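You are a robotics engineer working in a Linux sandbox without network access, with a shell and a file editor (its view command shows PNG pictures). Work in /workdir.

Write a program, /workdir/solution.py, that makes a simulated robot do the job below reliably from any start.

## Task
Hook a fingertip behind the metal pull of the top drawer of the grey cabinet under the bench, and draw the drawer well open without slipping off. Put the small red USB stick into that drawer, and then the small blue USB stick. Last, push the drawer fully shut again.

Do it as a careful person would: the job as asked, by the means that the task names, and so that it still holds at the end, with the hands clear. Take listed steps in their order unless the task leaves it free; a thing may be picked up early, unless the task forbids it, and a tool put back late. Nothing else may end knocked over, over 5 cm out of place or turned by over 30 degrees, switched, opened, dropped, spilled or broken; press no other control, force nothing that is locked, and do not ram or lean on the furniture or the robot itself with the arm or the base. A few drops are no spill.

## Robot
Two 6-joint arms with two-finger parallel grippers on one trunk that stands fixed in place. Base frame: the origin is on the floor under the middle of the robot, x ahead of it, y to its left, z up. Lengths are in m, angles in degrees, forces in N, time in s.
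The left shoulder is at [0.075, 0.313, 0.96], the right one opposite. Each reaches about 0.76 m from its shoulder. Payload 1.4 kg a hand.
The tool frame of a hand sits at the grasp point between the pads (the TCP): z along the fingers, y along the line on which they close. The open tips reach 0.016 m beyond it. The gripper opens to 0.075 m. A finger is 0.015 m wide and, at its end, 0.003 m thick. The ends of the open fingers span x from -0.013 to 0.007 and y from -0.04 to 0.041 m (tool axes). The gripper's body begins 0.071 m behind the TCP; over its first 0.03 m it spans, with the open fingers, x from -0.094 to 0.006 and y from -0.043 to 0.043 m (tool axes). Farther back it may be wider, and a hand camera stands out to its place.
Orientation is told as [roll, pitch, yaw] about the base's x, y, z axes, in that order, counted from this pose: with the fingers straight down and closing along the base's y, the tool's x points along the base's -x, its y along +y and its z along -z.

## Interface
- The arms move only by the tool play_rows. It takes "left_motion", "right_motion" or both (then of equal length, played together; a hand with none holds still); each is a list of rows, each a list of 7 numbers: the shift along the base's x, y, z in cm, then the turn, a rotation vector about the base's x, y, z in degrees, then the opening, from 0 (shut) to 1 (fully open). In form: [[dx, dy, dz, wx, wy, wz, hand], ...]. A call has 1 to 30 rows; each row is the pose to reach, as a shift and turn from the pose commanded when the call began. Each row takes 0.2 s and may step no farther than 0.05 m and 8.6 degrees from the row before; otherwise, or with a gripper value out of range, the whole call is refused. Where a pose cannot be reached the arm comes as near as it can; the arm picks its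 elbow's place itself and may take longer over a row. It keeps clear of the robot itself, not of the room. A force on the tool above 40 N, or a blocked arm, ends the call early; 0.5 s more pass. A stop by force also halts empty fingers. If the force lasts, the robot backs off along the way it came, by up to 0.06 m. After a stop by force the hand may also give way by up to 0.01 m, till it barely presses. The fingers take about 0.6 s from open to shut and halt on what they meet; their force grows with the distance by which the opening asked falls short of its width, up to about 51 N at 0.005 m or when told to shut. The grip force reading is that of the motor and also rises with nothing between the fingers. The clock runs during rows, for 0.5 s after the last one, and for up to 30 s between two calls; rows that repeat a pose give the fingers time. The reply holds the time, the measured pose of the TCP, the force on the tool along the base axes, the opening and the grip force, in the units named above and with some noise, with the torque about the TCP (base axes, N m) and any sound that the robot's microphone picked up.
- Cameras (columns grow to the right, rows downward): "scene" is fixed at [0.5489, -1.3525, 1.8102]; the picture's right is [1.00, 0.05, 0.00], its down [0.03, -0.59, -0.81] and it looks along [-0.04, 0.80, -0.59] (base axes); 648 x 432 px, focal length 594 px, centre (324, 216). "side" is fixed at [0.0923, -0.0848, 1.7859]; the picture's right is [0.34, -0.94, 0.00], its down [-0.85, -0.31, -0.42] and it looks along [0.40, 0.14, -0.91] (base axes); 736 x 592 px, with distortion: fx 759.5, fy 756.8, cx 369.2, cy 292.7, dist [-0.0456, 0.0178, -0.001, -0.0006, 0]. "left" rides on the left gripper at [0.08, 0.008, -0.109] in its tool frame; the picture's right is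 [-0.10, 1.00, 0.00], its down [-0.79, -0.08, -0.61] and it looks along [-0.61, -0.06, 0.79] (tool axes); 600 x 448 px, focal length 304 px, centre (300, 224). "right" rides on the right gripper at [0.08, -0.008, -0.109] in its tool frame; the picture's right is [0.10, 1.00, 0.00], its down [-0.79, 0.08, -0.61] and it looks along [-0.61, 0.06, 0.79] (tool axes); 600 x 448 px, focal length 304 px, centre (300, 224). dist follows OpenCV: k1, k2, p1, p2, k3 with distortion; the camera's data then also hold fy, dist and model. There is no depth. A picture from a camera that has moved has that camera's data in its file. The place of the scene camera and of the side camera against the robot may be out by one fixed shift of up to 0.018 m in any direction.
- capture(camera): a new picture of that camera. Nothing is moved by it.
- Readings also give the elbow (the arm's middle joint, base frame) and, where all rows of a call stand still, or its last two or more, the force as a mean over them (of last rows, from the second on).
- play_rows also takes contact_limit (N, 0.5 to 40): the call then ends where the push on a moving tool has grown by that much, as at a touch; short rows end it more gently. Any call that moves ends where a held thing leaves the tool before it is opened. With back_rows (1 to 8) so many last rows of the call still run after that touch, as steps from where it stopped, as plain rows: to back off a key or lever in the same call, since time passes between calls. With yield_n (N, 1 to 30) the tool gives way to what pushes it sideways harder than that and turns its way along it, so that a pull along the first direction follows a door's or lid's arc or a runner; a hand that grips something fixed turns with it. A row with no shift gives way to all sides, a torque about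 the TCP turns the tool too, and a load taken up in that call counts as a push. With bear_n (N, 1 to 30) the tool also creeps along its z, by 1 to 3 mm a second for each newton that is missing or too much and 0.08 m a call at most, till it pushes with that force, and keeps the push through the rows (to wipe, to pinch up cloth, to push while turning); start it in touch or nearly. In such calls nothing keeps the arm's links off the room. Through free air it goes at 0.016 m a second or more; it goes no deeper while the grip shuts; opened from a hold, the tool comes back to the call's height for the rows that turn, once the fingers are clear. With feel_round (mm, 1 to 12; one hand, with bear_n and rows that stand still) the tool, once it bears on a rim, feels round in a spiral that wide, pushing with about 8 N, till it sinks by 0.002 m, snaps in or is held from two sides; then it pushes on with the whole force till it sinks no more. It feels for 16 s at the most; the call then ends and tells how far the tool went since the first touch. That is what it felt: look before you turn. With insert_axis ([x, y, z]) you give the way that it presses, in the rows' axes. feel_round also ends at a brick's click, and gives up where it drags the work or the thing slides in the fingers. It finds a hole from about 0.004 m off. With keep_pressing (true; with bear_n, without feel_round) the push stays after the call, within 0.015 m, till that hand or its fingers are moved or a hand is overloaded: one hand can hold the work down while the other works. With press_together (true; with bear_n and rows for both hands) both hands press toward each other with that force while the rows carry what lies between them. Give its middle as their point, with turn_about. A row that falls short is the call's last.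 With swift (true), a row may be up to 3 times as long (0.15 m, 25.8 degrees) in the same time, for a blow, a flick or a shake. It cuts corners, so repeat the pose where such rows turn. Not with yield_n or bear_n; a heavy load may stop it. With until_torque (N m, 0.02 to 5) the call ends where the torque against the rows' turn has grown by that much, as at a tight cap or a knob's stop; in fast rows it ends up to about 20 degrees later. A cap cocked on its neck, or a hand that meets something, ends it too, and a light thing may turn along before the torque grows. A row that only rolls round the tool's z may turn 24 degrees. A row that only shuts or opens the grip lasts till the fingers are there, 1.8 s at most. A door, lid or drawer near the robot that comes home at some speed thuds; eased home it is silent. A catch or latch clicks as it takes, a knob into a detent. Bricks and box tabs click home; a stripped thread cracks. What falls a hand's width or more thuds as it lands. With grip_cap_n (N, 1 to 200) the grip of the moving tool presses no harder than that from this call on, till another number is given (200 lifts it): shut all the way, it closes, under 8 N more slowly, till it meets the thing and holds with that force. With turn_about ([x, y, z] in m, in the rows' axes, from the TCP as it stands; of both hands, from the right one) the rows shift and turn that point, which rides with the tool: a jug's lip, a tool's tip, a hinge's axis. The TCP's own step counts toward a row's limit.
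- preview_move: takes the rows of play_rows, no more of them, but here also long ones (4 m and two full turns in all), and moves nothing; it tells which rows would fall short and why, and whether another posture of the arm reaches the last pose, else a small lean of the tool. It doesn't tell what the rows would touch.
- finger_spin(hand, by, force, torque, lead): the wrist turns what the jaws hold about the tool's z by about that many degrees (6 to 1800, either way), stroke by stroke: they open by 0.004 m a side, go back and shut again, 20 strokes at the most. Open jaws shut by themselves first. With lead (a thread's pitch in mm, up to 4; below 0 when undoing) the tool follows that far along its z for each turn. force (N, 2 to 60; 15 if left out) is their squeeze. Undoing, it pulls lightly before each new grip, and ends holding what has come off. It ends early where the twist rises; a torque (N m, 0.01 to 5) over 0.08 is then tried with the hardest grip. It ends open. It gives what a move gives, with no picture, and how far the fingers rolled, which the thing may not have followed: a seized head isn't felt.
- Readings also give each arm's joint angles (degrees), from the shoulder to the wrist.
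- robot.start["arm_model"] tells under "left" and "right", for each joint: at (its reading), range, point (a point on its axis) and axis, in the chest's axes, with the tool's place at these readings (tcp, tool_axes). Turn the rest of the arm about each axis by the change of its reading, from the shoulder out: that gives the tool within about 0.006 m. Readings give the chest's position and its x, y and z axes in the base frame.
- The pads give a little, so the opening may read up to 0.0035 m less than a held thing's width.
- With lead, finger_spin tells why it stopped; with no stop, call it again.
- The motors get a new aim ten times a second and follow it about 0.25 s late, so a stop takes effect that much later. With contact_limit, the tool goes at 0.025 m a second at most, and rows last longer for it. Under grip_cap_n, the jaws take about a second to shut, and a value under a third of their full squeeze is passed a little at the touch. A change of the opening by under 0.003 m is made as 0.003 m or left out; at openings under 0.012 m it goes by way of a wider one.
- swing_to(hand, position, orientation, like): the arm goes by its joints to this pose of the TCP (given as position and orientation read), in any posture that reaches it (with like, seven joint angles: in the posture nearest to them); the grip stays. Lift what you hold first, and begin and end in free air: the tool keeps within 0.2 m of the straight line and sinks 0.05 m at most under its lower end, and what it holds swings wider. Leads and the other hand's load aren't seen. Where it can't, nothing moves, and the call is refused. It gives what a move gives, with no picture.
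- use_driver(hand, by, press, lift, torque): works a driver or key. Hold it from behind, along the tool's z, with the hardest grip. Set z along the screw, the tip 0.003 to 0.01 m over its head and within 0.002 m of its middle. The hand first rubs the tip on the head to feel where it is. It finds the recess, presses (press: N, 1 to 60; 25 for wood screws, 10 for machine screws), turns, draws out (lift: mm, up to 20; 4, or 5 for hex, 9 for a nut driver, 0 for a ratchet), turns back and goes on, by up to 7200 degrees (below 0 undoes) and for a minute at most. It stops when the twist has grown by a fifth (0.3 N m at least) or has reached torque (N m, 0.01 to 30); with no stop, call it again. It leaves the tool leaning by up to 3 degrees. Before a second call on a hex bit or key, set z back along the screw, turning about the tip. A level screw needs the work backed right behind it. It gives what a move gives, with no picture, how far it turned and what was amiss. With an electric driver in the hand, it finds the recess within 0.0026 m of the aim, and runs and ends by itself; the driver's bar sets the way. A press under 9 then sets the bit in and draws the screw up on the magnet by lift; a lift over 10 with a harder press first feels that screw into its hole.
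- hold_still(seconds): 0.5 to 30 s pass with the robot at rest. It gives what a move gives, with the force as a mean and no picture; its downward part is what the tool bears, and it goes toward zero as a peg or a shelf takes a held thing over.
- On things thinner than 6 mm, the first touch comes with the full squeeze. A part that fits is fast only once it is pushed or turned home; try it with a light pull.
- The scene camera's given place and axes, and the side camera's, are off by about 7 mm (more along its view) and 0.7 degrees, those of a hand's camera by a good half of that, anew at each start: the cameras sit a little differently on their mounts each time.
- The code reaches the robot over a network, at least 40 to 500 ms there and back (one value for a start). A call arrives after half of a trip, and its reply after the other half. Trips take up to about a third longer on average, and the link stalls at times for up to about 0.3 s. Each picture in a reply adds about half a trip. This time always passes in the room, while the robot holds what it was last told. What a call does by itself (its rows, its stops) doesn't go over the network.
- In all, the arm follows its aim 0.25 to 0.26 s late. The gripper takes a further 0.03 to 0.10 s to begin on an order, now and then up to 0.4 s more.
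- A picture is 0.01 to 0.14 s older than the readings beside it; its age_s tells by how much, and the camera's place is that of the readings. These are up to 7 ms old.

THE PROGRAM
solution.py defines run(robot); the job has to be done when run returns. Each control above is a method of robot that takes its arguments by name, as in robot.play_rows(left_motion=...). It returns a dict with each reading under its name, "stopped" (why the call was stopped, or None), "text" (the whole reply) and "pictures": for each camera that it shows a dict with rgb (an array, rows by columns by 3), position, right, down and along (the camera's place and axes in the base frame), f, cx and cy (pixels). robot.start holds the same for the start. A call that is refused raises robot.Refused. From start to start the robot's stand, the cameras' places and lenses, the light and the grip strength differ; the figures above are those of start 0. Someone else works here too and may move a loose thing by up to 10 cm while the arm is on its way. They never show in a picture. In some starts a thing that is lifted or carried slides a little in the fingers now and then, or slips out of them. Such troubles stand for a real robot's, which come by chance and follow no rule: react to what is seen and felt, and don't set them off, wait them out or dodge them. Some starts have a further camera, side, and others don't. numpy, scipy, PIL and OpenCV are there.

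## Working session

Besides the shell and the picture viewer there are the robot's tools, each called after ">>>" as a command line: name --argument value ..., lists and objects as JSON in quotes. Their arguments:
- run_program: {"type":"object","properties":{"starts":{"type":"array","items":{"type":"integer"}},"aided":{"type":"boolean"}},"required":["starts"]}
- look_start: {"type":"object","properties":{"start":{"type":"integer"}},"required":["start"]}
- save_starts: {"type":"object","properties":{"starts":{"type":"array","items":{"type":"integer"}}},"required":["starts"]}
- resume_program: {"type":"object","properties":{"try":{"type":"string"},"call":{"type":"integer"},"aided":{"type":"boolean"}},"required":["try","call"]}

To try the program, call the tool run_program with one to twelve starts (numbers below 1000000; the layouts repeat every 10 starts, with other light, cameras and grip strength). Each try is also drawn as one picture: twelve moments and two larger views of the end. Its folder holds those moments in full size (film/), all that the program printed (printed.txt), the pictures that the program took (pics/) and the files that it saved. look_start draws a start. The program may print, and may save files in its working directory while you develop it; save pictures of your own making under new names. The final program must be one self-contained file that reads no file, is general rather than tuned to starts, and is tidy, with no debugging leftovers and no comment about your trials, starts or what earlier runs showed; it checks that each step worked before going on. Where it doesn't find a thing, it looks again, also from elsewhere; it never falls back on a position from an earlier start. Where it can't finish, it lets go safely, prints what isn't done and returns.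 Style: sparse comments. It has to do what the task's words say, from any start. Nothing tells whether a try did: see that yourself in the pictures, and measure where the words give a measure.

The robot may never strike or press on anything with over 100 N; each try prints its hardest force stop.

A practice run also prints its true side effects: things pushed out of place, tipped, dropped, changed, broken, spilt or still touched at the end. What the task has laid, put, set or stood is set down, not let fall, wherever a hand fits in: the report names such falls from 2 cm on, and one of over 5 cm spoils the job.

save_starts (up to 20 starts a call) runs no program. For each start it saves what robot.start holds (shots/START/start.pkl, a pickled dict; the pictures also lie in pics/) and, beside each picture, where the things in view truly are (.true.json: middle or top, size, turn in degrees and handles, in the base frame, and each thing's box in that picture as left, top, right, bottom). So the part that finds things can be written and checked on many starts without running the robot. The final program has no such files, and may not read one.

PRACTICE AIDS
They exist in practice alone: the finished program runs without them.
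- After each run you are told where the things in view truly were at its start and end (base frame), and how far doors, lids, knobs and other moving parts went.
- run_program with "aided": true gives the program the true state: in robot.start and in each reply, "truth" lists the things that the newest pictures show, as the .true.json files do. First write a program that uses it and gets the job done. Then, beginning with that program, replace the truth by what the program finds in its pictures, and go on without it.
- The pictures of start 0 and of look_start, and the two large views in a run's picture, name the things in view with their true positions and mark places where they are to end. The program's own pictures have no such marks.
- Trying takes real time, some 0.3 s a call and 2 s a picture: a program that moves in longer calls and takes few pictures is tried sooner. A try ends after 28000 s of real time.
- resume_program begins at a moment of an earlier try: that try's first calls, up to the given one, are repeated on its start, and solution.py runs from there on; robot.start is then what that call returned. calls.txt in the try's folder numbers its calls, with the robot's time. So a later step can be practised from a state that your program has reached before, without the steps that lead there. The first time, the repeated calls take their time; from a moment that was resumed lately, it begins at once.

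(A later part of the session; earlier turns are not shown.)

```bash
cd /workdir && ls dev runs && wc -l dev/*.py && cat dev/p1.py dev/p3.py
```

```text
dev:
a.txt
b.txt
build.sh
c1.pkl
c1.py
c1.txt
c2.pkl
c2.py
c3.pkl
c3.py
c4.py
c5.py
cal.py
crop.py
dbg.py
geo.py
k3.py
logv.py
lv.py
m1.py
m2.py
m3.py
m4.py
m5.py
m6.py
m7.py
m8.py
m9.py
mont.py
old
p1.py
p2.py
p2b.py
p3.py
p4.py
sol.py
t1.py
t10.py
t11.py
t2.py
t3.py
t4.py
t5.py
t6.py
t7.py
t8.py
t9.py
x1.py
x2.py
x3.py
x4.py
xlib.py

runs:
002_start0
002_start5
002_start7
003_start0
003_start5
003_start7
007_start0
007_start2
007_start4
008_start0
009_start0
010_start0
010_start1
010_start2
011_start0
011_start1
011_start2
012_start0
012_start1
012_start2
013_start0
013_start1
013_start2
013_start3
013_start5
014_start0
014_start1
014_start2
    16 dev/c1.py
    30 dev/c2.py
    68 dev/c3.py
    15 dev/c4.py
    31 dev/c5.py
    19 dev/cal.py
     8 dev/crop.py
    54 dev/dbg.py
    50 dev/geo.py
    77 dev/k3.py
     6 dev/logv.py
    28 dev/lv.py
    28 dev/m1.py
    20 dev/m2.py
    21 dev/m3.py
     5 dev/m4.py
    39 dev/m5.py
    45 dev/m6.py
     9 dev/m7.py
    25 dev/m8.py
     8 dev/m9.py
    16 dev/mont.py
    95 dev/p1.py
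   234 dev/p2.py
    84 dev/p2b.py
   298 dev/p3.py
   343 dev/p4.py
  1131 dev/sol.py
    21 dev/t1.py
    21 dev/t10.py
    29 dev/t11.py
    17 dev/t2.py
    10 dev/t3.py
    23 dev/t4.py
    13 dev/t5.py
    32 dev/t6.py
    21 dev/t7.py
    26 dev/t8.py
    14 dev/t9.py
    15 dev/x1.py
    28 dev/x2.py
    30 dev/x3.py
    25 dev/x4.py
    59 dev/xlib.py
  3187 total
"""Open the cabinet's top drawer with a hooked fingertip, put the red and then the blue USB stick in, and shut it."""
import copy
import itertools

import cv2
import numpy as np
from scipy import ndimage
from scipy.optimize import least_squares
from scipy.spatial import cKDTree
from scipy.spatial.distance import cdist
from scipy.spatial.transform import Rotation, Slerp

X, Y, Z = np.eye(3)
DOWNWARD = np.diag([-1.0, 1.0, -1.0])
RNG = np.random.default_rng(0)

# Furniture dimensions in the cabinet frame: origin on the floor under the middle of the front,
# x out of the front, y to the right, z up.
PULL_Z, PULL_OUT, PULL_RADIUS = 0.552, 0.044, 0.005
BOW = [(0.0, 0.056), (0.022, 0.053), (0.035, 0.048), (0.041, 0.037), (PULL_OUT, 0.015)]
BOW = BOW + [(x, -y) for x, y in BOW[::-1]]
DRAWERS, PITCH, FRONT_TOP, FRONT_HALF, FRONT_THICK = 6, 0.0965, 0.597, 0.1575, 0.015
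CASE_HALF, CASE_TOP = 0.1805, 0.619
TRAY_HALF, TRAY_WALL, TRAY_FLOOR, TRAY_RIM = 0.14, 0.0044, 0.516, 0.572
BENCH_OUT, BENCH_UNDER, BENCH_TOP, BENCH_END = 0.0575, 0.71, 0.74, -0.32
FURNITURE = [((-0.7, BENCH_OUT), (BENCH_END, 1.5), (BENCH_UNDER, BENCH_TOP)),
             ((-0.7, 0.035), (-0.3, 1.5), (0.665, BENCH_UNDER)),
             ((-0.01, 0.035), (-0.29, -0.25), (0, BENCH_UNDER)),
             ((-0.5, 0), (-CASE_HALF, CASE_HALF), (0, CASE_TOP))]
STICK = np.array([0.04, 0.0175, 0.009])

# Gripper dimensions in the tool frame.
FULL_GAP, TIP = 0.075, 0.016
FINGER_OUTLINE = np.array([(0.006, 0.0205, -0.047), (0.006, 0.0072, -0.012), (0.0044, 0.0031, TIP), (0.0044, 0.0, TIP),
                           (-0.007, -0.0003, 0.012), (-0.02, 0.0, -0.002), (-0.045, 0.0016, -0.03)])

HOOK_DEPTH, DRAW_TO, WELL_OPEN, SHUT, LET_GO = 0.025, 0.32, 0.26, 0.004, 0.016


class Trouble(Exception):
    pass


def dot(a, b):
    return (a * b).sum(axis=-1)


def unit(v):
    return v / np.maximum(np.linalg.norm(v, axis=-1, keepdims=True), 1e-12)


def turn(axis, degrees):
    return Rotation.from_rotvec(np.multiply.outer(degrees, axis), degrees=True).as_matrix()


def turn_between(a, b):
    return Rotation.from_matrix(b @ np.swapaxes(a, -1, -2)).as_rotvec(degrees=True)


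def polyline(corners, step):
    corners = np.asarray(corners, float)
    run = np.r_[0, np.cumsum(np.linalg.norm(np.diff(corners, axis=0), axis=1))]
    at = np.linspace(0, run[-1], int(run[-1] / step) + 2)
    return np.stack([np.interp(at, run, c) for c in corners.T], axis=1)


def grid(*values):
    return np.array(list(itertools.product(*values)), float).T


class Frame:
    def __init__(self, origin, axes):
        self.origin, self.axes = np.asarray(origin, float), np.asarray(axes, float)

    def out(self, local):
        return np.asarray(local) @ self.axes.T + self.origin

    def into(self, points):
        return (np.asarray(points) - self.origin) @ self.axes

    def local(self, other):
        return Frame(self.into(other.origin), self.axes.T @ other.axes)

    def placed(self, local):
        return Frame(self.out(local.origin), self.axes @ local.axes)

    def moved(self, shift, rotvec=(0, 0, 0), pivot=0.0):
        rot = Rotation.from_rotvec(rotvec, degrees=True).as_matrix()
        return Frame(rot @ (self.origin - pivot) + pivot + shift, rot @ self.axes)

    def levelled(self, anchor):
        axes = turn(Z, np.degrees(np.arctan2(-self.axes[0, 1], self.axes[1, 1])))
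        return Frame(self.out(anchor) - axes @ anchor, axes)


class Room:
    """What is known to be in the arms' way; loose things are point clouds in the cabinet frame."""

    def __init__(self):
        self.cabinet, self.opening = None, 0.0
        self.things = {}

    def fittings(self, opening, with_pull):
        clutter = ((-0.7, -0.24), (BENCH_END, 1.5), (BENCH_TOP, BENCH_TOP + 0.09))
        lower_pulls = ((0, PULL_OUT + PULL_RADIUS), (-0.06, 0.06), (0, PULL_Z - PITCH + PULL_RADIUS))
        pull = ((opening, opening + PULL_OUT + PULL_RADIUS), (-0.06, 0.06), (PULL_Z - PULL_RADIUS, PULL_Z + PULL_RADIUS))
        return FURNITURE + drawer_boxes(opening) + [clutter, lower_pulls] + [pull] * with_pull

    def clearance(self, hand, joints, gap, touching=False, opening=None):
        """Free space round each ball of the arm; with `touching`, balls near the fingertips need less of it."""
        centres, radii = arm_balls(hand.base, joints, gap)
        parked = ((0, 0.4), sorted(-hand.sign * np.array([0.26, 0.52])), (0.95, 1.3))
        free = 3 * (box_distance(centres, TRUNK + [parked]) - radii - 0.012)
        if self.cabinet is not None:
            local = self.cabinet.into(centres)
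            room = box_distance(local, self.fittings(max(self.opening if opening is None else opening, 0), opening is None))
            balls = hand_balls(gap)
            for cloud in self.things.values():
                near = cKDTree(cloud).query(local[..., :len(balls), :], distance_upper_bound=0.08)[0] - 0.006
                room[..., :len(balls)] = np.minimum(room[..., :len(balls)], near)
            if touching:
                room[..., :len(balls)] += np.maximum(0.03 - 0.3 * np.hypot(balls[:, 0], balls[:, 2] - TIP), 0)
            free = np.minimum(free, room - radii)
        return free

    def cost(self, hand, positions, axes, gap, wanted, least, **options):
        """How awkward these tool poses are: infinite if out of reach or with under `least` of free space."""
        joints = joints_for(hand.base, positions, axes)
        spare = np.minimum(joints - np.maximum(hand.offsets, 0) - JOINT_LOW, JOINT_HIGH - joints + hand.offsets)
        cost = np.where((spare > 0).all(axis=-1), 6 * (np.maximum(1 - spare / JOINT_EASE, 0) ** 2).sum(axis=-1), np.inf)
        able = np.isfinite(cost)
        free = self.clearance(hand, joints[able], gap, **options).min(axis=-1)
        cost[able] += np.where(free > least, 10 * (np.maximum(wanted - free, 0) / (wanted - least)) ** 2, np.inf)
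        return cost


# ---------------------------------------------------------------- planning

def plan_route(room, hand, goal, margin):
    """Tool poses along a short free way in joint space."""
    ends = np.array([hand.joints(hand.tool), hand.joints(goal)])
    end_balls = arm_balls(hand.base, ends, hand.gap)[0]
    end_free = room.clearance(hand, ends, hand.gap)
    for keep, spread in itertools.product((margin, margin / 2), (0, 8, 16, 16, 30, 30)):
        knots = np.tile(np.linspace(*ends, 4), (120 if spread else 1, 1, 1))
        knots[:, 1:3] = np.clip(knots[:, 1:3] + RNG.normal(size=knots[:, 1:3].shape) * spread * [1, 1, 1, 0.7, 0.5, 0.7],
                                np.minimum(JOINT_LOW, ends.min(axis=0)), np.maximum(JOINT_HIGH, ends.max(axis=0)))
        paths = np.concatenate([np.linspace(knots[:, k], knots[:, k + 1], 16, axis=1)[:, 1:] for k in range(3)], axis=1)
        balls = arm_balls(hand.base, paths, hand.gap)[0]
        need = np.minimum(*[free - 0.004 + 0.2 * np.linalg.norm(balls - at, axis=-1) for free, at in zip(end_free, end_balls)])
        clear = (room.clearance(hand, paths, hand.gap) > np.minimum(need, keep)).all(axis=(1, 2))
        if clear.any():
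            length = np.linalg.norm(np.diff(balls, axis=1), axis=-1).sum(axis=(1, 2))
            return [Frame(*pose) for pose in zip(*skeleton(hand.base, paths[np.where(clear, length, np.inf).argmin()])[4:])]
    raise Trouble("no free way for the arm")


def plan_view(room, hand, target, eye, margin):
    """A tool pose whose camera sees the target above the fingers from near `eye`, and its cost."""
    count = 4000
    axes = Rotation.from_rotvec(RNG.normal(size=(count, 3)) * [0.35, 0.35, 0]).as_matrix() @ turn(Z, RNG.uniform(-180, 180, count)) @ DOWNWARD
    rays = unit(RNG.normal(size=(count, 3)) * [0.1, 0.04, 0] + [0, -0.3, 1]) @ hand.mount.axes.T
    distance = np.linalg.norm(target - eye)
    eyes = target - distance * RNG.uniform(0.9, 1.25, (count, 1)) * (axes @ rays[..., None])[..., 0]
    positions = eyes - axes @ hand.mount.origin
    change = joints_for(hand.base, positions, axes) - hand.joints(hand.tool)
    cost = (dot(eyes - eye, eyes - eye) / (0.2 * distance) ** 2 + dot(change, change) / 80 ** 2 + 4 * (1 + axes[:, 2, 2])
            + room.cost(hand, positions, axes, FULL_GAP, margin + 0.02, margin))
    return cost.min(), Frame(positions[cost.argmin()], axes[cost.argmin()])


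def finger_pose(axes, out, up):
    """TCP (cabinet frame) that puts the open finger nearest the front there, its blade centred on the pull."""
    tip = axes[..., 2] * TIP - axes[..., 1] * np.sign(axes[..., :1, 1]) * (FULL_GAP / 2 + 0.0015)
    blade = axes @ unit(np.array([0.38, 0, 1]))
    return np.multiply.outer(out, X) - HOOK_DEPTH * blade[..., 1:2] / blade[..., 2:] * Y + (PULL_Z + up) * Z - tip


def slant(axes):
    """How far the finger's blade runs outward for each metre upward."""
    return -axes[..., 2, 1] / axes[..., 0, 1]


def tip_at_bar(axes, pushing):
    return PULL_OUT + (0.011 if pushing else -0.007) - HOOK_DEPTH * slant(axes)


def plan_slide(room, hands, openings, pushing):
    """Choose a hand and its axes (cabinet frame) for each of these rising openings; a pull may end short of the last."""
    angles = np.arange(-40, 61, 5), np.arange(-15, 46, 5), np.arange(-20, 21, 10)
    shape = [len(a) for a in angles]

    def axes_for(side, tilt, lean, twist):
        return turn(Z, side * twist) @ turn(Y, lean) @ turn(X, side * tilt) @ turn(Z, side * 90) @ DOWNWARD

    tilt, lean, twist = grid(*angles)
    moves = 0.15 * np.abs(np.indices((3, 3, 3)) - 1).sum(axis=0)
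    plans = []
    for hand, side in itertools.product(hands, (-1, 1)):
        axes = axes_for(side, tilt, lean, twist)

        def cost_at(opening, out=0.0, rise=0.0):
            positions = finger_pose(axes, opening + tip_at_bar(axes, pushing) + out, rise - HOOK_DEPTH)
            return room.cost(hand, room.cabinet.out(positions), room.cabinet.axes @ axes, FULL_GAP, 0.03 + 0.015 * pushing, 0.008,
                             touching=True, opening=opening).reshape(shape)

        costs = [cost_at(opening) for opening in openings]
        style = ((tilt / 50) ** 2 + ((lean - 8 * pushing) / 18) ** 2 + (twist / 15) ** 2).reshape(shape)
        entry = cost_at(openings[0], -0.01) if pushing else cost_at(openings[0], 0.05 * slant(axes) - 0.006, 0.05)
        totals = [2 * costs[0] + 2 * entry + style]
        for k in range(1, len(openings)):
            reached = ndimage.grey_erosion(np.minimum(totals[-1], 1e9), structure=-moves, mode="nearest")
            totals.append(reached + 0.4 * (np.maximum(costs[k], costs[k if pushing else max(k - 2, 0)]) + style))
        for last in range(len(openings) - 1, -1, -1)[:1 if pushing else 4]:
            total = totals[last] + cost_at(openings[last], 0.05 * slant(axes) + (0.015 if pushing else -0.02), 0.05)
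            states = [np.array(np.unravel_index(total.argmin(), shape))]
            for earlier in totals[:last][::-1]:
                around = np.pad(earlier, 1, constant_values=np.inf)[tuple(slice(i, i + 3) for i in states[-1])] + moves
                states.append(np.clip(states[-1] + np.unravel_index(around.argmin(), moves.shape) - 1, 0, np.array(shape) - 1))
            path = [ndimage.gaussian_filter1d(1.0 * a[i], 0.8, mode="nearest") for a, i in zip(angles, np.array(states[::-1]).T)]
            plans.append((total.min() + 250 * (openings[-1] - openings[last]), hand, axes_for(side, *path)))
    cost, hand, path = min(plans, key=lambda plan: plan[0])
    if cost > 1e6:
        raise Trouble("neither hand can follow the drawer's pull")
    return hand, path


def tips_on(axes, point, gap):
    """TCP that stands the lower fingertip on the level of this point, with the point between the fingers."""
    drop = np.abs(axes[..., 2:, 1]) * gap / 2 + np.abs(axes[..., 2:, 0]) * 0.004
    return point - axes[..., 2] * [0.012, 0.012, TIP] + drop * Z


def plan_grasp(room, hands, stick):
    """The hand, its axes and the opening for pinching the stick across its width."""
    flip, skew, lean, bank = grid((0, 180), np.arange(-32, 33, 8), np.arange(-35, 61, 5), np.arange(-12, 13, 4))
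    axes = stick.axes @ turn(Z, flip + skew) @ turn(X, bank) @ turn(Y, -lean) @ DOWNWARD
    style = (skew / 10) ** 2 + (lean / 25) ** 2 + (np.maximum(lean - 25, 0) / 6) ** 2 + (bank / 5) ** 2
    plans = []
    for hand, (gap, extra) in itertools.product(hands, ((0.046, 0), (0.032, 3))):
        positions = tips_on(axes, stick.origin, gap)
        cost = style + extra + sum(room.cost(hand, positions + rise * Z, axes, gap, 0.024, 0.01, touching=True) / 2 for rise in (0, 0.05))
        plans.append((cost.min(), hand, axes[cost.argmin()], gap))
    cost, *plan = min(plans, key=lambda plan: plan[0])
    if not np.isfinite(cost):
        raise Trouble("the stick is out of both hands' reach")
    return plan


def plan_carry(room, hand, lengthwise):
    """Poses that take the held stick, low and never over open floor, to above a free spot in the drawer; and that spot."""
    cabinet = room.cabinet
    x, y, spin, tip = grid(np.arange(0.1, room.opening - 0.045, 0.015), np.arange(-0.105, 0.11, 0.015),
                           np.arange(-120, 121, 15), np.arange(-24, 25, 8))
    spots = np.c_[x, y, np.full(len(x), TRAY_FLOOR)]
    axes = turn(Z, spin) @ cabinet.axes.T @ hand.tool.axes @ turn(Y, tip)
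    extent = np.array([0.025 * axes @ lengthwise, (hand.gap / 2 + 0.006) * axes[..., 1]])
    footprint = spots + np.r_[extent, -extent]
    free = np.minimum(TRAY_HALF - np.abs(footprint[..., 1]), room.opening - FRONT_THICK - TRAY_WALL - footprint[..., 0])
    free = np.minimum(free, cKDTree(room.things["drawer"][:, :2]).query(footprint[..., :2])[0]).min(axis=0) - 0.01
    cost = np.where(free > 0.004, (np.maximum(0.035 - free, 0) / 0.008) ** 2 + (spin / 70) ** 2 + (tip / 9) ** 2, np.inf)
    positions = tips_on(axes, spots, hand.gap)
    start = cabinet.into(hand.tool.origin)
    top = max(start[2], FRONT_TOP + 0.04)
    for share in (0, 0.2, 0.5, 1):
        able = np.isfinite(cost)
        raised = positions[able] + share * (top - positions[able, 2:]) * Z
        cost[able] += room.cost(hand, cabinet.out(raised), cabinet.axes @ axes[able], hand.gap + LET_GO, 0.04, 0.012,
                                touching=share == 0) / 2
    for k in np.argsort(cost)[:min(np.isfinite(cost).sum(), 1000)]:
        edge = [(max(start[0], 0.02), np.clip(start[1], -0.07, 0.07), top)] if start[2] > BENCH_TOP else []
        points = cabinet.out(polyline([start, (*start[:2], top), *edge, (*positions[k, :2], top)], 0.01))
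        ends = Rotation.from_matrix([hand.tool.axes, cabinet.axes @ axes[k]])
        turned = Slerp([0, 1], ends)(np.linspace(0, 1, len(points))).as_matrix()
        if np.isfinite(room.cost(hand, points[2:], turned[2:], hand.gap, 0.03, 0.012, touching=True)).all():
            return [Frame(*pose) for pose in zip(points, turned)], Frame(cabinet.out(positions[k]), turned[-1])
    raise Trouble("no free spot in the drawer is within reach")


# ---------------------------------------------------------------- moving

class Hand:
    """One arm. `reading` and `command` are poses as the robot tells them; `tool` and `aim` allow for its joints' offsets."""

    def __init__(self, robot, side):
        self.robot, self.side = robot, side
        self.sign = 1 if side == "left" else -1
        self.base = robot.start["chest position"] + np.array(robot.start["arm_model"][side]["point"][0]) * [1, 1, 0]
        self.parking = Frame(self.base + [0.19, self.sign * 0.1, 0.02], DOWNWARD)
        self.offsets = np.zeros(6)
        self.read(robot.start)
        self.command, self.asked_gap = self.reading, FULL_GAP
        self.mount = self.reading.local(View(robot.start["pictures"][side]).camera)
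        self.mount_errors = []
        self.look(robot.start["pictures"][side])

    def joints(self, pose):
        return joints_for(self.base, pose.origin, pose.axes)

    def bent(self, pose, degrees):
        return Frame(*skeleton(self.base, self.joints(pose) + degrees)[4:])

    @property
    def tool(self):
        return self.bent(self.reading, self.offsets)

    @property
    def aim(self):
        return self.bent(self.command, self.offsets)

    @property
    def lag(self):
        return self.reading.origin - self.command.origin

    def read(self, reply):
        angles = Rotation.from_euler("xyz", reply[self.side + "_orientation"], degrees=True)
        self.reading = Frame(reply[self.side + "_position"], angles.as_matrix() @ DOWNWARD)
        self.gap = reply[self.side + "_finger_gap"]

    def look(self, picture=None):
        """The hand camera's view, with the camera placed in the tool frame."""
        view = View(picture or self.robot.capture(camera=self.side)["pictures"][self.side])
        axes = view.camera.axes @ self.mount.axes.T
        self.reading, view.camera = Frame(view.camera.origin - axes @ self.mount.origin, axes), self.mount
        if self.gap > 0.07 and len(self.mount_errors) < 5:
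            error, fit = mount_error(view, self.gap)
            if fit > 0.3:
                self.mount_errors.append(error)
        if self.mount_errors:
            view.camera = self.mount.moved(np.median(self.mount_errors, axis=0))
        cover_gripper(view, self.gap)
        return view

    def play(self, positions, axes):
        told = self.bent(Frame(positions, axes), -self.offsets)
        rows = np.c_[(told.origin - self.command.origin) * 100, turn_between(self.command.axes, told.axes),
                     np.full(len(axes), self.asked_gap / FULL_GAP)]
        reply = self.robot.play_rows(**{self.side + "_motion": rows.tolist()})
        lead = self.joints(self.command) - self.joints(self.reading)
        self.read(reply)
        self.command = Frame(told.origin[-1], told.axes[-1])
        cut_short = reply["stopped"] or next((reply[key] for key in reply if "out of reach" in key), None)
        if cut_short:
            self.command = self.reading if reply["stopped"] else self.bent(self.reading, lead)
            raise Trouble(f"the {self.side} arm stopped: {cut_short}")

    def follow(self, poses, speed, rest=1):
        """Go through the poses at up to `speed` (m/s), easing in and out."""
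        points = np.array([pose.origin for pose in (self.aim, *poses)])
        axes = np.array([pose.axes for pose in (self.aim, *poses)])
        rows = np.maximum(np.linalg.norm(np.diff(points, axis=0), axis=1) / (0.2 * speed),
                          np.linalg.norm(turn_between(axes[:-1], axes[1:]), axis=1) / min(6, 50 * speed))
        run = np.r_[0, np.cumsum(rows + 1e-6)]
        bounds = np.linspace(0, run[-1], int(run[-1] / 24) + 2)
        for begin, end in zip(bounds, bounds[1:]):
            count = int(end - begin) + 3
            pace = np.minimum(np.minimum(np.arange(count) + 0.5, count - 0.5 - np.arange(count)) / 2, 1)
            at = np.r_[np.minimum(begin + (end - begin) * np.cumsum(pace) / pace.sum(), end), [end] * rest]
            self.play(np.stack([np.interp(at, run, c) for c in points.T], axis=1),
                      Slerp(run, Rotation.from_matrix(axes))(at).as_matrix())

    def drive(self, poses, speed, most_lag=0.02):
        """Follow the poses with the soft joints aimed ahead by what they now fall short."""
        lead = (self.joints(self.command) - self.joints(self.reading)) / max(np.linalg.norm(self.lag) / most_lag, 1)
        self.follow([self.bent(pose, lead) for pose in poses], speed)

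    def reach(self, goal, speed=0.05, within=0.003, tries=3):
        for _ in range(tries):
            self.drive([goal], speed)
            if np.linalg.norm(self.tool.origin - goal.origin) < within:
                return True
        return False

    def shift(self, by, speed=0.05):
        self.follow([self.aim.moved(by)], speed)

    def grip(self, gap):
        if gap != self.asked_gap:
            self.asked_gap = min(gap, FULL_GAP)
            self.follow([self.aim], 0.05, rest=2)

    def touch_down(self, level):
        """Sink in small steps until the hand stops following, which is due with the TCP at about that level."""
        heights = [self.tool.origin[2]] * 2
        while self.tool.origin[2] > level - 0.025:
            self.shift(-0.003 * Z)
            heights.append(self.tool.origin[2])
            firm = 0.011 if heights[-1] < level + 0.005 else 0.016
            if self.lag[2] > 0.025 or (self.lag[2] > firm and heights[-3] - heights[-1] < 0.0015):
                return
        raise Trouble("the hand met no surface")
```

```bash
cd /workdir && cat dev/p4.py dev/dbg.py dev/build.sh
```

```text
# ---------------------------------------------------------------- the job

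class Job:
    def __init__(self, robot):
        self.robot = robot
        self.room = Room()
        self.hands = [Hand(robot, side) for side in ("left", "right")]
        self.hand = self.hands[0]
        self.fixed_cameras = [name for name in ("side", "scene") if name in robot.start["pictures"]]
        self.rough_cabinet, self.sightings = None, []
        self.held, self.taken_at = None, None
        self.last_seen = {}

    def fixed_views(self):
        for name in self.fixed_cameras:
            yield View(self.robot.capture(camera=name)["pictures"][name])

    def travel(self, goal, margin=0.04, hand=None):
        hand = hand or self.hand
        hand.follow(plan_route(self.room, hand, goal, margin), 0.16)

    def park(self, but=None):
        for hand in self.hands:
            if hand is not but and np.linalg.norm(hand.tool.origin - hand.parking.origin) > 0.04:
                self.travel(hand.parking, 0.05, hand)

    def use(self, hand):
        self.park(but=hand)
        self.hand = hand

    def look_from(self, eye, target, margin=0.04, hands=None):
        """Take a hand-camera picture of a place in the cabinet frame, keeping to the working hand if it can."""
        plans = {hand: plan_view(self.room, hand, *self.room.cabinet.out([target, eye]), margin)
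                 for hand in hands or self.hands}
        hand = min(plans, key=lambda hand: plans[hand][0] + 10 * (hand is not self.hand))
        if not np.isfinite(plans[hand][0]):
            raise Trouble("no hand can get a view")
        self.use(hand)
        self.travel(plans[hand][1], margin)
        hand.grip(FULL_GAP)
        return hand.look()

    def aside(self, hand):
        return np.sign(self.room.cabinet.into(hand.base)[1])

    # -- finding the cabinet

    def calibrate(self):
        """Fit the cabinet's place and both arms' joint offsets to every sighting of the cabinet by a hand camera."""
        anchor = np.array([PULL_OUT, 0, PULL_Z])

        def unpack(x):
            cabinet = self.rough_cabinet.moved(0.015 * np.r_[x[:2], 0], 0.8 * x[2] * Z, self.rough_cabinet.origin)
            return cabinet, dict(zip(self.hands, x[3:].reshape(2, 6) * [1, 1.5, 2, 3, 2.5, 2]))

        def misses(x):
            cabinet, offsets = unpack(x)
            found = []
            for hand, reading, seen in self.sightings:
                seen = hand.bent(reading, offsets[hand]).placed(seen)
                found.append(np.r_[(seen.out(anchor) - cabinet.out(anchor)) / 0.003, turn_between(cabinet.axes, seen.axes) / 0.5])
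            return np.concatenate([x, *found, 1.5 * found[-1]])

        self.room.cabinet, offsets = unpack(least_squares(misses, np.zeros(15), loss="soft_l1", f_scale=2).x)
        for hand in self.hands:
            hand.offsets = offsets[hand]

    def refit(self, view, shift=0.004, degrees=1.0, slide=1e-4, anywhere=False):
        """Fit the cabinet in the working hand's view; returns the view with its camera in the cabinet frame."""
        expected = self.hand.tool.local(self.room.cabinet)
        openings = [self.room.opening] * 2 + list(np.arange(0, 0.38, 0.025) if anywhere else [])
        fits = [fit_cabinet(view, expected, opening, 0.0, shift, degrees, slide) for opening in openings]
        seen, opening, match = max(fits, key=lambda fit: evidence(fit[2]))
        if quality(match) < 0.33 or evidence(match) < 15:
            raise Trouble("the cabinet is not seen where it was expected")
        self.room.opening = max(opening, 0.0)
        self.sightings.append((self.hand, self.hand.reading, seen))
        self.calibrate()
        return view.within(seen)

    def search_views(self):
        yield [View(self.robot.start["pictures"][name]) for name in self.fixed_cameras]
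        self.park()
        yield list(self.fixed_views())
        for heading, hand in itertools.product((-30, 10), self.hands):
            self.use(hand)
            self.travel(Frame(*skeleton(hand.base, np.array([hand.sign * heading, 0, 92, 88, 0, 0]))[4:]))
            view = hand.look()
            view.camera = hand.tool.placed(view.camera)
            yield [view]

    def find_cabinet(self):
        def merit(fit):
            return evidence(fit[2]) - (fit[0].out(PULL_Z * Z)[2] - PULL_Z) ** 2 / 0.008 ** 2

        for views in self.search_views():
            seen, _, match = max((fit_cabinet(view, guess, 0.0, guess.out(0.5 * Z), 0.015, np.array([1, 1, 4]))
                                  for view in views for guess in cabinet_guesses(view)), key=merit)
            if evidence(match) < 15:
                continue
            level = seen.levelled(PULL_Z * Z)
            self.room.cabinet = self.rough_cabinet = Frame(level.origin * [1, 1, 0], level.axes)
            self.sightings = []
            try:
                for hand in sorted(self.hands, key=lambda hand: -np.linalg.norm(hand.base - level.origin)):
                    self.refit(self.look_from((0.32, 0, 0.95), (0.02, 0, 0.48), 0.08, [hand]), 0.02, 3)
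                    self.refit(self.view_front([hand]), 0.006, 1.5)
                return
            except Trouble as trouble:
                print(f"Looking again: {trouble}")
        raise Trouble("the cabinet was not found")

    # -- the drawer

    def view_front(self, hands=None):
        return self.look_from((0.26, 0.12 * self.aside(self.hand), 0.78), (0.02, 0, 0.51), 0.045, hands)

    def view_drawer(self, anywhere=False, aside=0.1):
        """Look into the drawer, measure its opening and note what lies in it."""
        view = self.look_from((0.29, aside * self.aside(self.hand), 0.95), (0.17, 0, TRAY_FLOOR))
        view = self.refit(view, slide=0.008, anywhere=anywhere)
        self.room.things["drawer"] = drawer_contents(view, self.room.opening)
        return view

    def finger_at(self, axes, out, rise=0.0):
        """The pose with the finger's blade through the point `out` at hooking depth, drawn up along it by `rise`."""
        return self.room.cabinet.placed(Frame(finger_pose(axes, out + rise * slant(axes), rise - HOOK_DEPTH), axes))

    def finger_out(self):
        tool = self.room.cabinet.local(self.hand.tool)
        return (tool.origin - finger_pose(tool.axes, 0.0, 0.0))[0]

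    def lower_finger(self, axes, out):
        hand = self.hand
        self.travel(self.finger_at(axes, self.room.opening + out + 0.02, 0.085))
        for rise in (0.05, 0.033):
            self.refit(hand.look(), slide=0.003 if self.room.opening > SHUT else 1e-4)
            hand.reach(self.finger_at(axes, self.room.opening + out, rise))
        if not hand.reach(self.finger_at(axes, self.room.opening + out), 0.03, within=0.006):
            self.lift_finger(0.0)
            raise Trouble("the finger did not go down beside the pull")

    def lift_finger(self, out):
        hand, cabinet = self.hand, self.room.cabinet
        hand.follow([hand.tool.moved(out * cabinet.axes[:, 0])], 0.04)
        hand.shift(cabinet.axes @ [0.07 * slant(cabinet.local(hand.aim).axes), 0, 0.07])

    def slide_drawer(self, path, openings, pushing):
        poses = [self.finger_at(axes, opening + tip_at_bar(axes, pushing)) for axes, opening in zip(path, openings)]
        for part in np.split(np.arange(len(poses)), (2, 3, 4, 6, 9, 13))[::-1 if pushing else 1]:
            if len(part):
                self.hand.drive([poses[k] for k in sorted(part, reverse=pushing)], 0.05, 0.06)
                self.room.opening = max(self.finger_out() - tip_at_bar(self.room.cabinet.local(self.hand.tool).axes, pushing), 0)

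    def open_drawer(self):
        room = self.room
        if room.opening > SHUT:
            self.view_drawer(anywhere=True)
        if room.opening < WELL_OPEN:
            openings = np.linspace(room.opening, DRAW_TO, int((DRAW_TO - room.opening) / 0.02) + 2)
            hand, path = plan_slide(room, self.hands, openings, False)
            self.use(hand)
            self.lower_finger(path[0], min(0.022, tip_at_bar(path[0], False) - 0.008))
            try:
                self.slide_drawer(path, openings, False)
            finally:
                self.lift_finger(-0.006)
            self.view_drawer(anywhere=True)
        if room.opening < WELL_OPEN:
            raise Trouble(f"the drawer came out only {room.opening:.2f} m")

    def shut_drawer(self):
        room = self.room
        self.view_drawer(anywhere=True)
        openings = np.linspace(0, room.opening, int(room.opening / 0.02) + 2)
        hand, path = plan_slide(room, self.hands, openings, True)
        self.use(hand)
        hand.grip(FULL_GAP)
        self.lower_finger(path[-1], tip_at_bar(path[-1], True) + 0.015)
        room.things.pop("drawer")
        try:
            self.slide_drawer(path, openings, True)
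            for _ in range(8):
                hand.drive([self.finger_at(path[0], self.finger_out() - 0.007)], 0.02, 0.06)
                if hand.lag @ room.cabinet.axes[:, 0] > 0.05:
                    break
        finally:
            self.lift_finger(0.012)
        self.refit(self.view_front(), slide=0.008, anywhere=True)
        if room.opening > SHUT:
            raise Trouble(f"the drawer still stands {room.opening * 1000:.0f} mm open")

    # -- the sticks

    def sticks_in(self, view, colour):
        """Sticks of that colour on the bench or in the drawer (cabinet frame), the best match first."""
        areas = {BENCH_TOP: (-0.35, BENCH_OUT + 0.03, 0.4), TRAY_FLOOR: (-0.05, self.room.opening, FRONT_HALF)}
        found = []
        for outline, (height, (back, front, half)) in itertools.product(blobs(view, colour), areas.items()):
            x, y, _ = view.on_level(outline.mean(axis=0), height)
            if back < x < front and abs(y) < half:
                misfit, stick = fit_stick(view, outline, height, 0.008)
                if misfit < 2:
                    found.append((misfit, Frame(np.r_[stick.origin[:2], height], stick.axes)))
        return [stick for _, stick in sorted(found, key=lambda item: item[0])]

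    def view_bench(self, place, distance):
        view = self.look_from(place + distance * np.array([0.45, 0, 0.89]), place)
        return view.within(self.hand.tool.local(self.room.cabinet))

    def leads(self, colour):
        """Places where the stick seems to be, from ever more viewpoints."""
        def views():
            yield from (view.within(self.room.cabinet) for view in self.fixed_views())
            for y, aside in ((-0.08, 0.1), (0.15, -0.12), (-0.22, 0.0)):
                yield self.view_bench(np.array([-0.08, y, BENCH_TOP]), 0.35)
                yield self.view_drawer(aside=aside)

        if colour in self.last_seen:
            yield self.last_seen.pop(colour)
        for view in views():
            yield from (stick.origin for stick in self.sticks_in(view, colour)[:2])

    def find_stick(self, colour):
        for place in self.leads(colour):
            view = self.view_drawer() if place[2] < BENCH_UNDER else self.view_bench(place, 0.25)
            others = self.sticks_in(view, "blue" if colour == "red" else "red")
            outline = grid((-0.025, -0.01, 0.01, 0.025), (-0.005, 0.005), [0.005]).T
            self.room.things["other stick"] = np.reshape([other.out(outline) for other in others], (-1, 3))
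            for stick in self.sticks_in(view, colour):
                return self.room.cabinet.placed(stick)
        raise Trouble(f"the {colour} stick was not found")

    def sight(self, colour, stick):
        """The stick as the working hand's camera sees it now, and whether it lies as before."""
        view = self.hand.look()
        view.camera = self.hand.tool.placed(view.camera)
        fits = [fit_stick(view, outline, stick.origin[2], 0.004) for outline in blobs(view, colour)]
        misfit, seen = min(fits, key=lambda fit: fit[0], default=(np.inf, None))
        still = misfit < 4 and np.linalg.norm(seen.origin - stick.origin) < 0.015
        if misfit < 2:
            return seen, still and abs(seen.axes[:, 0] @ stick.axes[:, 1]) < 0.15
        if still:
            return stick, True
        raise Trouble(f"the {colour} stick is no longer in view")

    def pick(self, colour, stick):
        level = stick.origin[2]
        for _ in range(4):
            stick = Frame(np.r_[stick.origin[:2], level], stick.axes)
            hand, axes, gap = plan_grasp(self.room, self.hands, stick)

            def over(rise):
                return Frame(tips_on(axes, stick.origin + rise * Z, gap), axes)

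            self.use(hand)
            hand.grip(gap)
            self.travel(over(0.05), 0.035)
            stick, still = self.sight(colour, stick)
            if still:
                hand.reach(over(0.022))
                stick, still = self.sight(colour, stick)
            if still:
                break
        else:
            raise Trouble(f"the {colour} stick does not lie still")
        try:
            hand.reach(over(0.01), within=0.004, tries=2)
            hand.touch_down(over(0).origin[2])
            along, across, above = (hand.tool.origin - over(0).origin) @ stick.axes
            if abs(along) > 0.012 or abs(across) > 0.011 or above > 0.007:
                raise Trouble(f"the fingers did not settle round the {colour} stick")
            hand.grip(0.0)
            if hand.gap < 0.005:
                hand.grip(gap)
                raise Trouble(f"the fingers missed the {colour} stick")
            self.held, self.taken_at = hand.tool.axes.T @ stick.axes[:, 0], hand.tool
        finally:
            hand.follow([over(0.045)], 0.05)

    def holding(self):
        if self.hand.gap < 0.005:
            self.held = None
        return self.held is not None

    def set_down(self, spot):
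        hand = self.hand
        hand.reach(spot.moved(0.02 * Z), within=0.005, tries=2)
        if not self.holding():
            raise Trouble("the stick has left the fingers")
        hand.touch_down(spot.origin[2])
        hand.shift(0.004 * Z)
        hand.grip(hand.gap + LET_GO)
        self.held = None
        hand.follow([spot.moved(0.05 * Z)], 0.05)

    def stow(self, colour):
        if not self.holding():
            stick = self.find_stick(colour)
            if stick.origin[2] < BENCH_UNDER:
                return
            self.pick(colour, stick)
        if not self.holding():
            raise Trouble("the stick has left the fingers")
        way, spot = plan_carry(self.room, self.hand, self.held)
        self.hand.follow(way[1:] + [spot.moved(0.05 * Z)], 0.12)
        self.set_down(spot)
        self.hand.follow(way[-1:], 0.12)
        self.last_seen[colour] = self.room.cabinet.into(spot.origin)
        if self.find_stick(colour).origin[2] > BENCH_UNDER:
            raise Trouble(f"the {colour} stick is not in the drawer")

    def withdraw(self):
        if self.holding():
            self.travel(self.taken_at.moved(0.045 * Z), 0.03)
            self.set_down(self.taken_at)
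        self.park()


def attempt(robot, step, tries):
    for _ in range(tries):
        try:
            step()
            return True
        except (Trouble, robot.Refused) as trouble:
            print(f"Trouble: {trouble}")
    return False


def run(robot):
    job = Job(robot)
    steps = [("find the cabinet", job.find_cabinet, 2),
             ("open the top drawer", job.open_drawer, 5),
             ("put the red stick in", lambda: job.stow("red"), 8),
             ("put the blue stick in", lambda: job.stow("blue"), 8),
             ("shut the drawer", job.shut_drawer, 4)]
    while steps and attempt(robot, *steps[0][1:]):
        print(f"Done: {steps.pop(0)[0]}")
    left = [name for name, _, _ in steps]
    if not attempt(robot, job.withdraw, 3):
        left.append("take the hands clear")
    if left:
        print("Not done: " + ", ".join(left))


# ======== dev only
import pickle, time, functools, traceback
np.set_printoptions(precision=3, suppress=True, linewidth=220)
_L = []; _T = []; _J = {}
def _say(*a): _T.append(' '.join(str(x) for x in a))
_print = print
def print(*a): _print(*a); _say('!!', *a)
class _R:
    def __init__(s, r): s.r = r; s.start = r.start; s.Refused = r.Refused; s.last = r.start; s.n = 0
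    def capture(s, camera):
        d = s.r.capture(camera=camera); s.n += 1; job = _J['job']; c = job.room.cabinet
        who = [f.name for f in traceback.extract_stack()[-5:-1]]
        _L.append(dict(n=s.n, cam=camera, pic=d['pictures'][camera], truth=d.get('truth'), who=who, read={k: v for k, v in s.last.items() if k != 'pictures'},
                       cab=None if c is None else (c.origin.copy(), c.axes.copy()), opening=job.room.opening, off={h.side: h.offsets.copy() for h in job.hands}, things=dict(job.room.things), mount={h.side: list(h.mount_errors) for h in job.hands}))
        _say(s.n, 'PIC', len(_L) - 1, camera, who[-3:], [(t.get('now', t.get('centre'))) for t in d.get('truth', []) if t['name'] == 'top parts cabinet drawer' or 'usb' in t['name']])
        return d
    def play_rows(s, **k):
        d = s.r.play_rows(**k); s.n += 1; s.last = d
        for key in d:
            if 'sound' in key or 'heard' in key or 'micro' in key: print('sound', s.n, key, d[key])
        return d
def _wrap(obj, name, show):
    f = getattr(obj, name) if not isinstance(obj, dict) else obj[name]
    @functools.wraps(f)
    def g(*a, **k):
        t = time.process_time(); r = f(*a, **k); t = time.process_time() - t; _say(' ', name, show(r, *a), f'[{t:.1f}s]' * (t > 0.5)); return r
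    obj.__setitem__(name, g) if isinstance(obj, dict) else setattr(obj, name, g)
def _eul(R): return Rotation.from_matrix(R @ DOWNWARD).as_euler('yxz', degrees=True).round()
G = globals()
def _c(p): c = _J['job'].room.cabinet; return ((p if c is None else c.into(p)) * 1e3).round(0)
def _v(p): c = _J['job'].room.cabinet; return (p if c is None else np.array(p) @ c.axes).round(0)
_P = []
def _play(r, h, P, A):
    last = _J['r'].last; who = [f.name for f in traceback.extract_stack() if f.name not in ('g', '_play', 'follow', 'shift')][-2:]
    _P.append(dict(n=_J['r'].n, side=h.side, who=who, q=h.joints(h.reading), qc=h.joints(h.command), F=last[h.side + '_wrist_force'], M=last[h.side + '_moment'], base=h.base))
    return f"{_J['r'].n} {h.side[0]} {who[0][:6]}/{who[1][:5]} p{_c(h.tool.origin)} lag{_v(h.lag * 1e3)}{(h.joints(h.reading) - h.joints(h.command)).round(1)} F{_v(last[h.side + '_wrist_force'])} g{h.gap * 1e3:.0f}".replace('. ', ' ').replace('  ', ' ').replace('  ', ' ')
_wrap(Hand, 'play', _play)
_wrap(G, 'fit_cabinet', lambda r, v, f, o, p, *a: f"d{((r[0].out(f.into(p * np.ones(3))) - p) * 1e3).round(0)} {turn_between(f.axes, r[0].axes).round(1)} op{r[1]:.4f} q{quality(r[2]):.2f} e{evidence(r[2]):.0f}")
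_wrap(G, 'fit_stick', lambda r, *a: f"{r[0]:.2f}" + ('' if r[1] is None else f" {(r[1].origin * 1e3).round(1)} {np.degrees(np.arctan2(r[1].axes[1, 0], r[1].axes[0, 0])) % 180:.0f}"))
_wrap(G, 'mount_error', lambda r, *a: f"{(r[0] * 1e3).round(1)} q{r[1]:.2f}")
_wrap(G, 'plan_slide', lambda r, *a: f"{r[0].side} n{len(r[1])}/{len(a[2])} {[_eul(x).tolist() for x in r[1][::4]]}")
_wrap(G, 'plan_grasp', lambda r, *a: f"{r[0].side} {_eul(r[1])} {r[2]}")
_wrap(G, 'plan_view', lambda r, room, h, *a: f"{h.side} {r[0]:.1f} eye{room.cabinet.into(r[1].out(h.mount.origin))}")
_wrap(G, 'plan_carry', lambda r, room, *a: f"{room.cabinet.into(r[1].origin)} {_eul(r[1].axes)}")
_wrap(Job, 'calibrate', lambda r, j: f"{j.room.cabinet.out([PULL_OUT, 0, PULL_Z])} {j.hand.offsets.round(1)} op{j.room.opening:.4f}")
_wrap(Job, '__init__', lambda r, j, *a: _J.update(job=j))
_run = run
def run(robot):
    _J['r'] = _R(robot)
    try: _run(_J['r'])
    finally:
        pickle.dump(_L, open('log.pkl', 'wb')); open('trace.txt', 'w').write('\n'.join(_T))
cd /workdir/dev; cat p1.py p2.py p2b.py k3.py p3.py p4.py > sol.py
if [ "$1" = final ]; then cp sol.py ../solution.py; else cat sol.py dbg.py > ../solution.py; fi
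```

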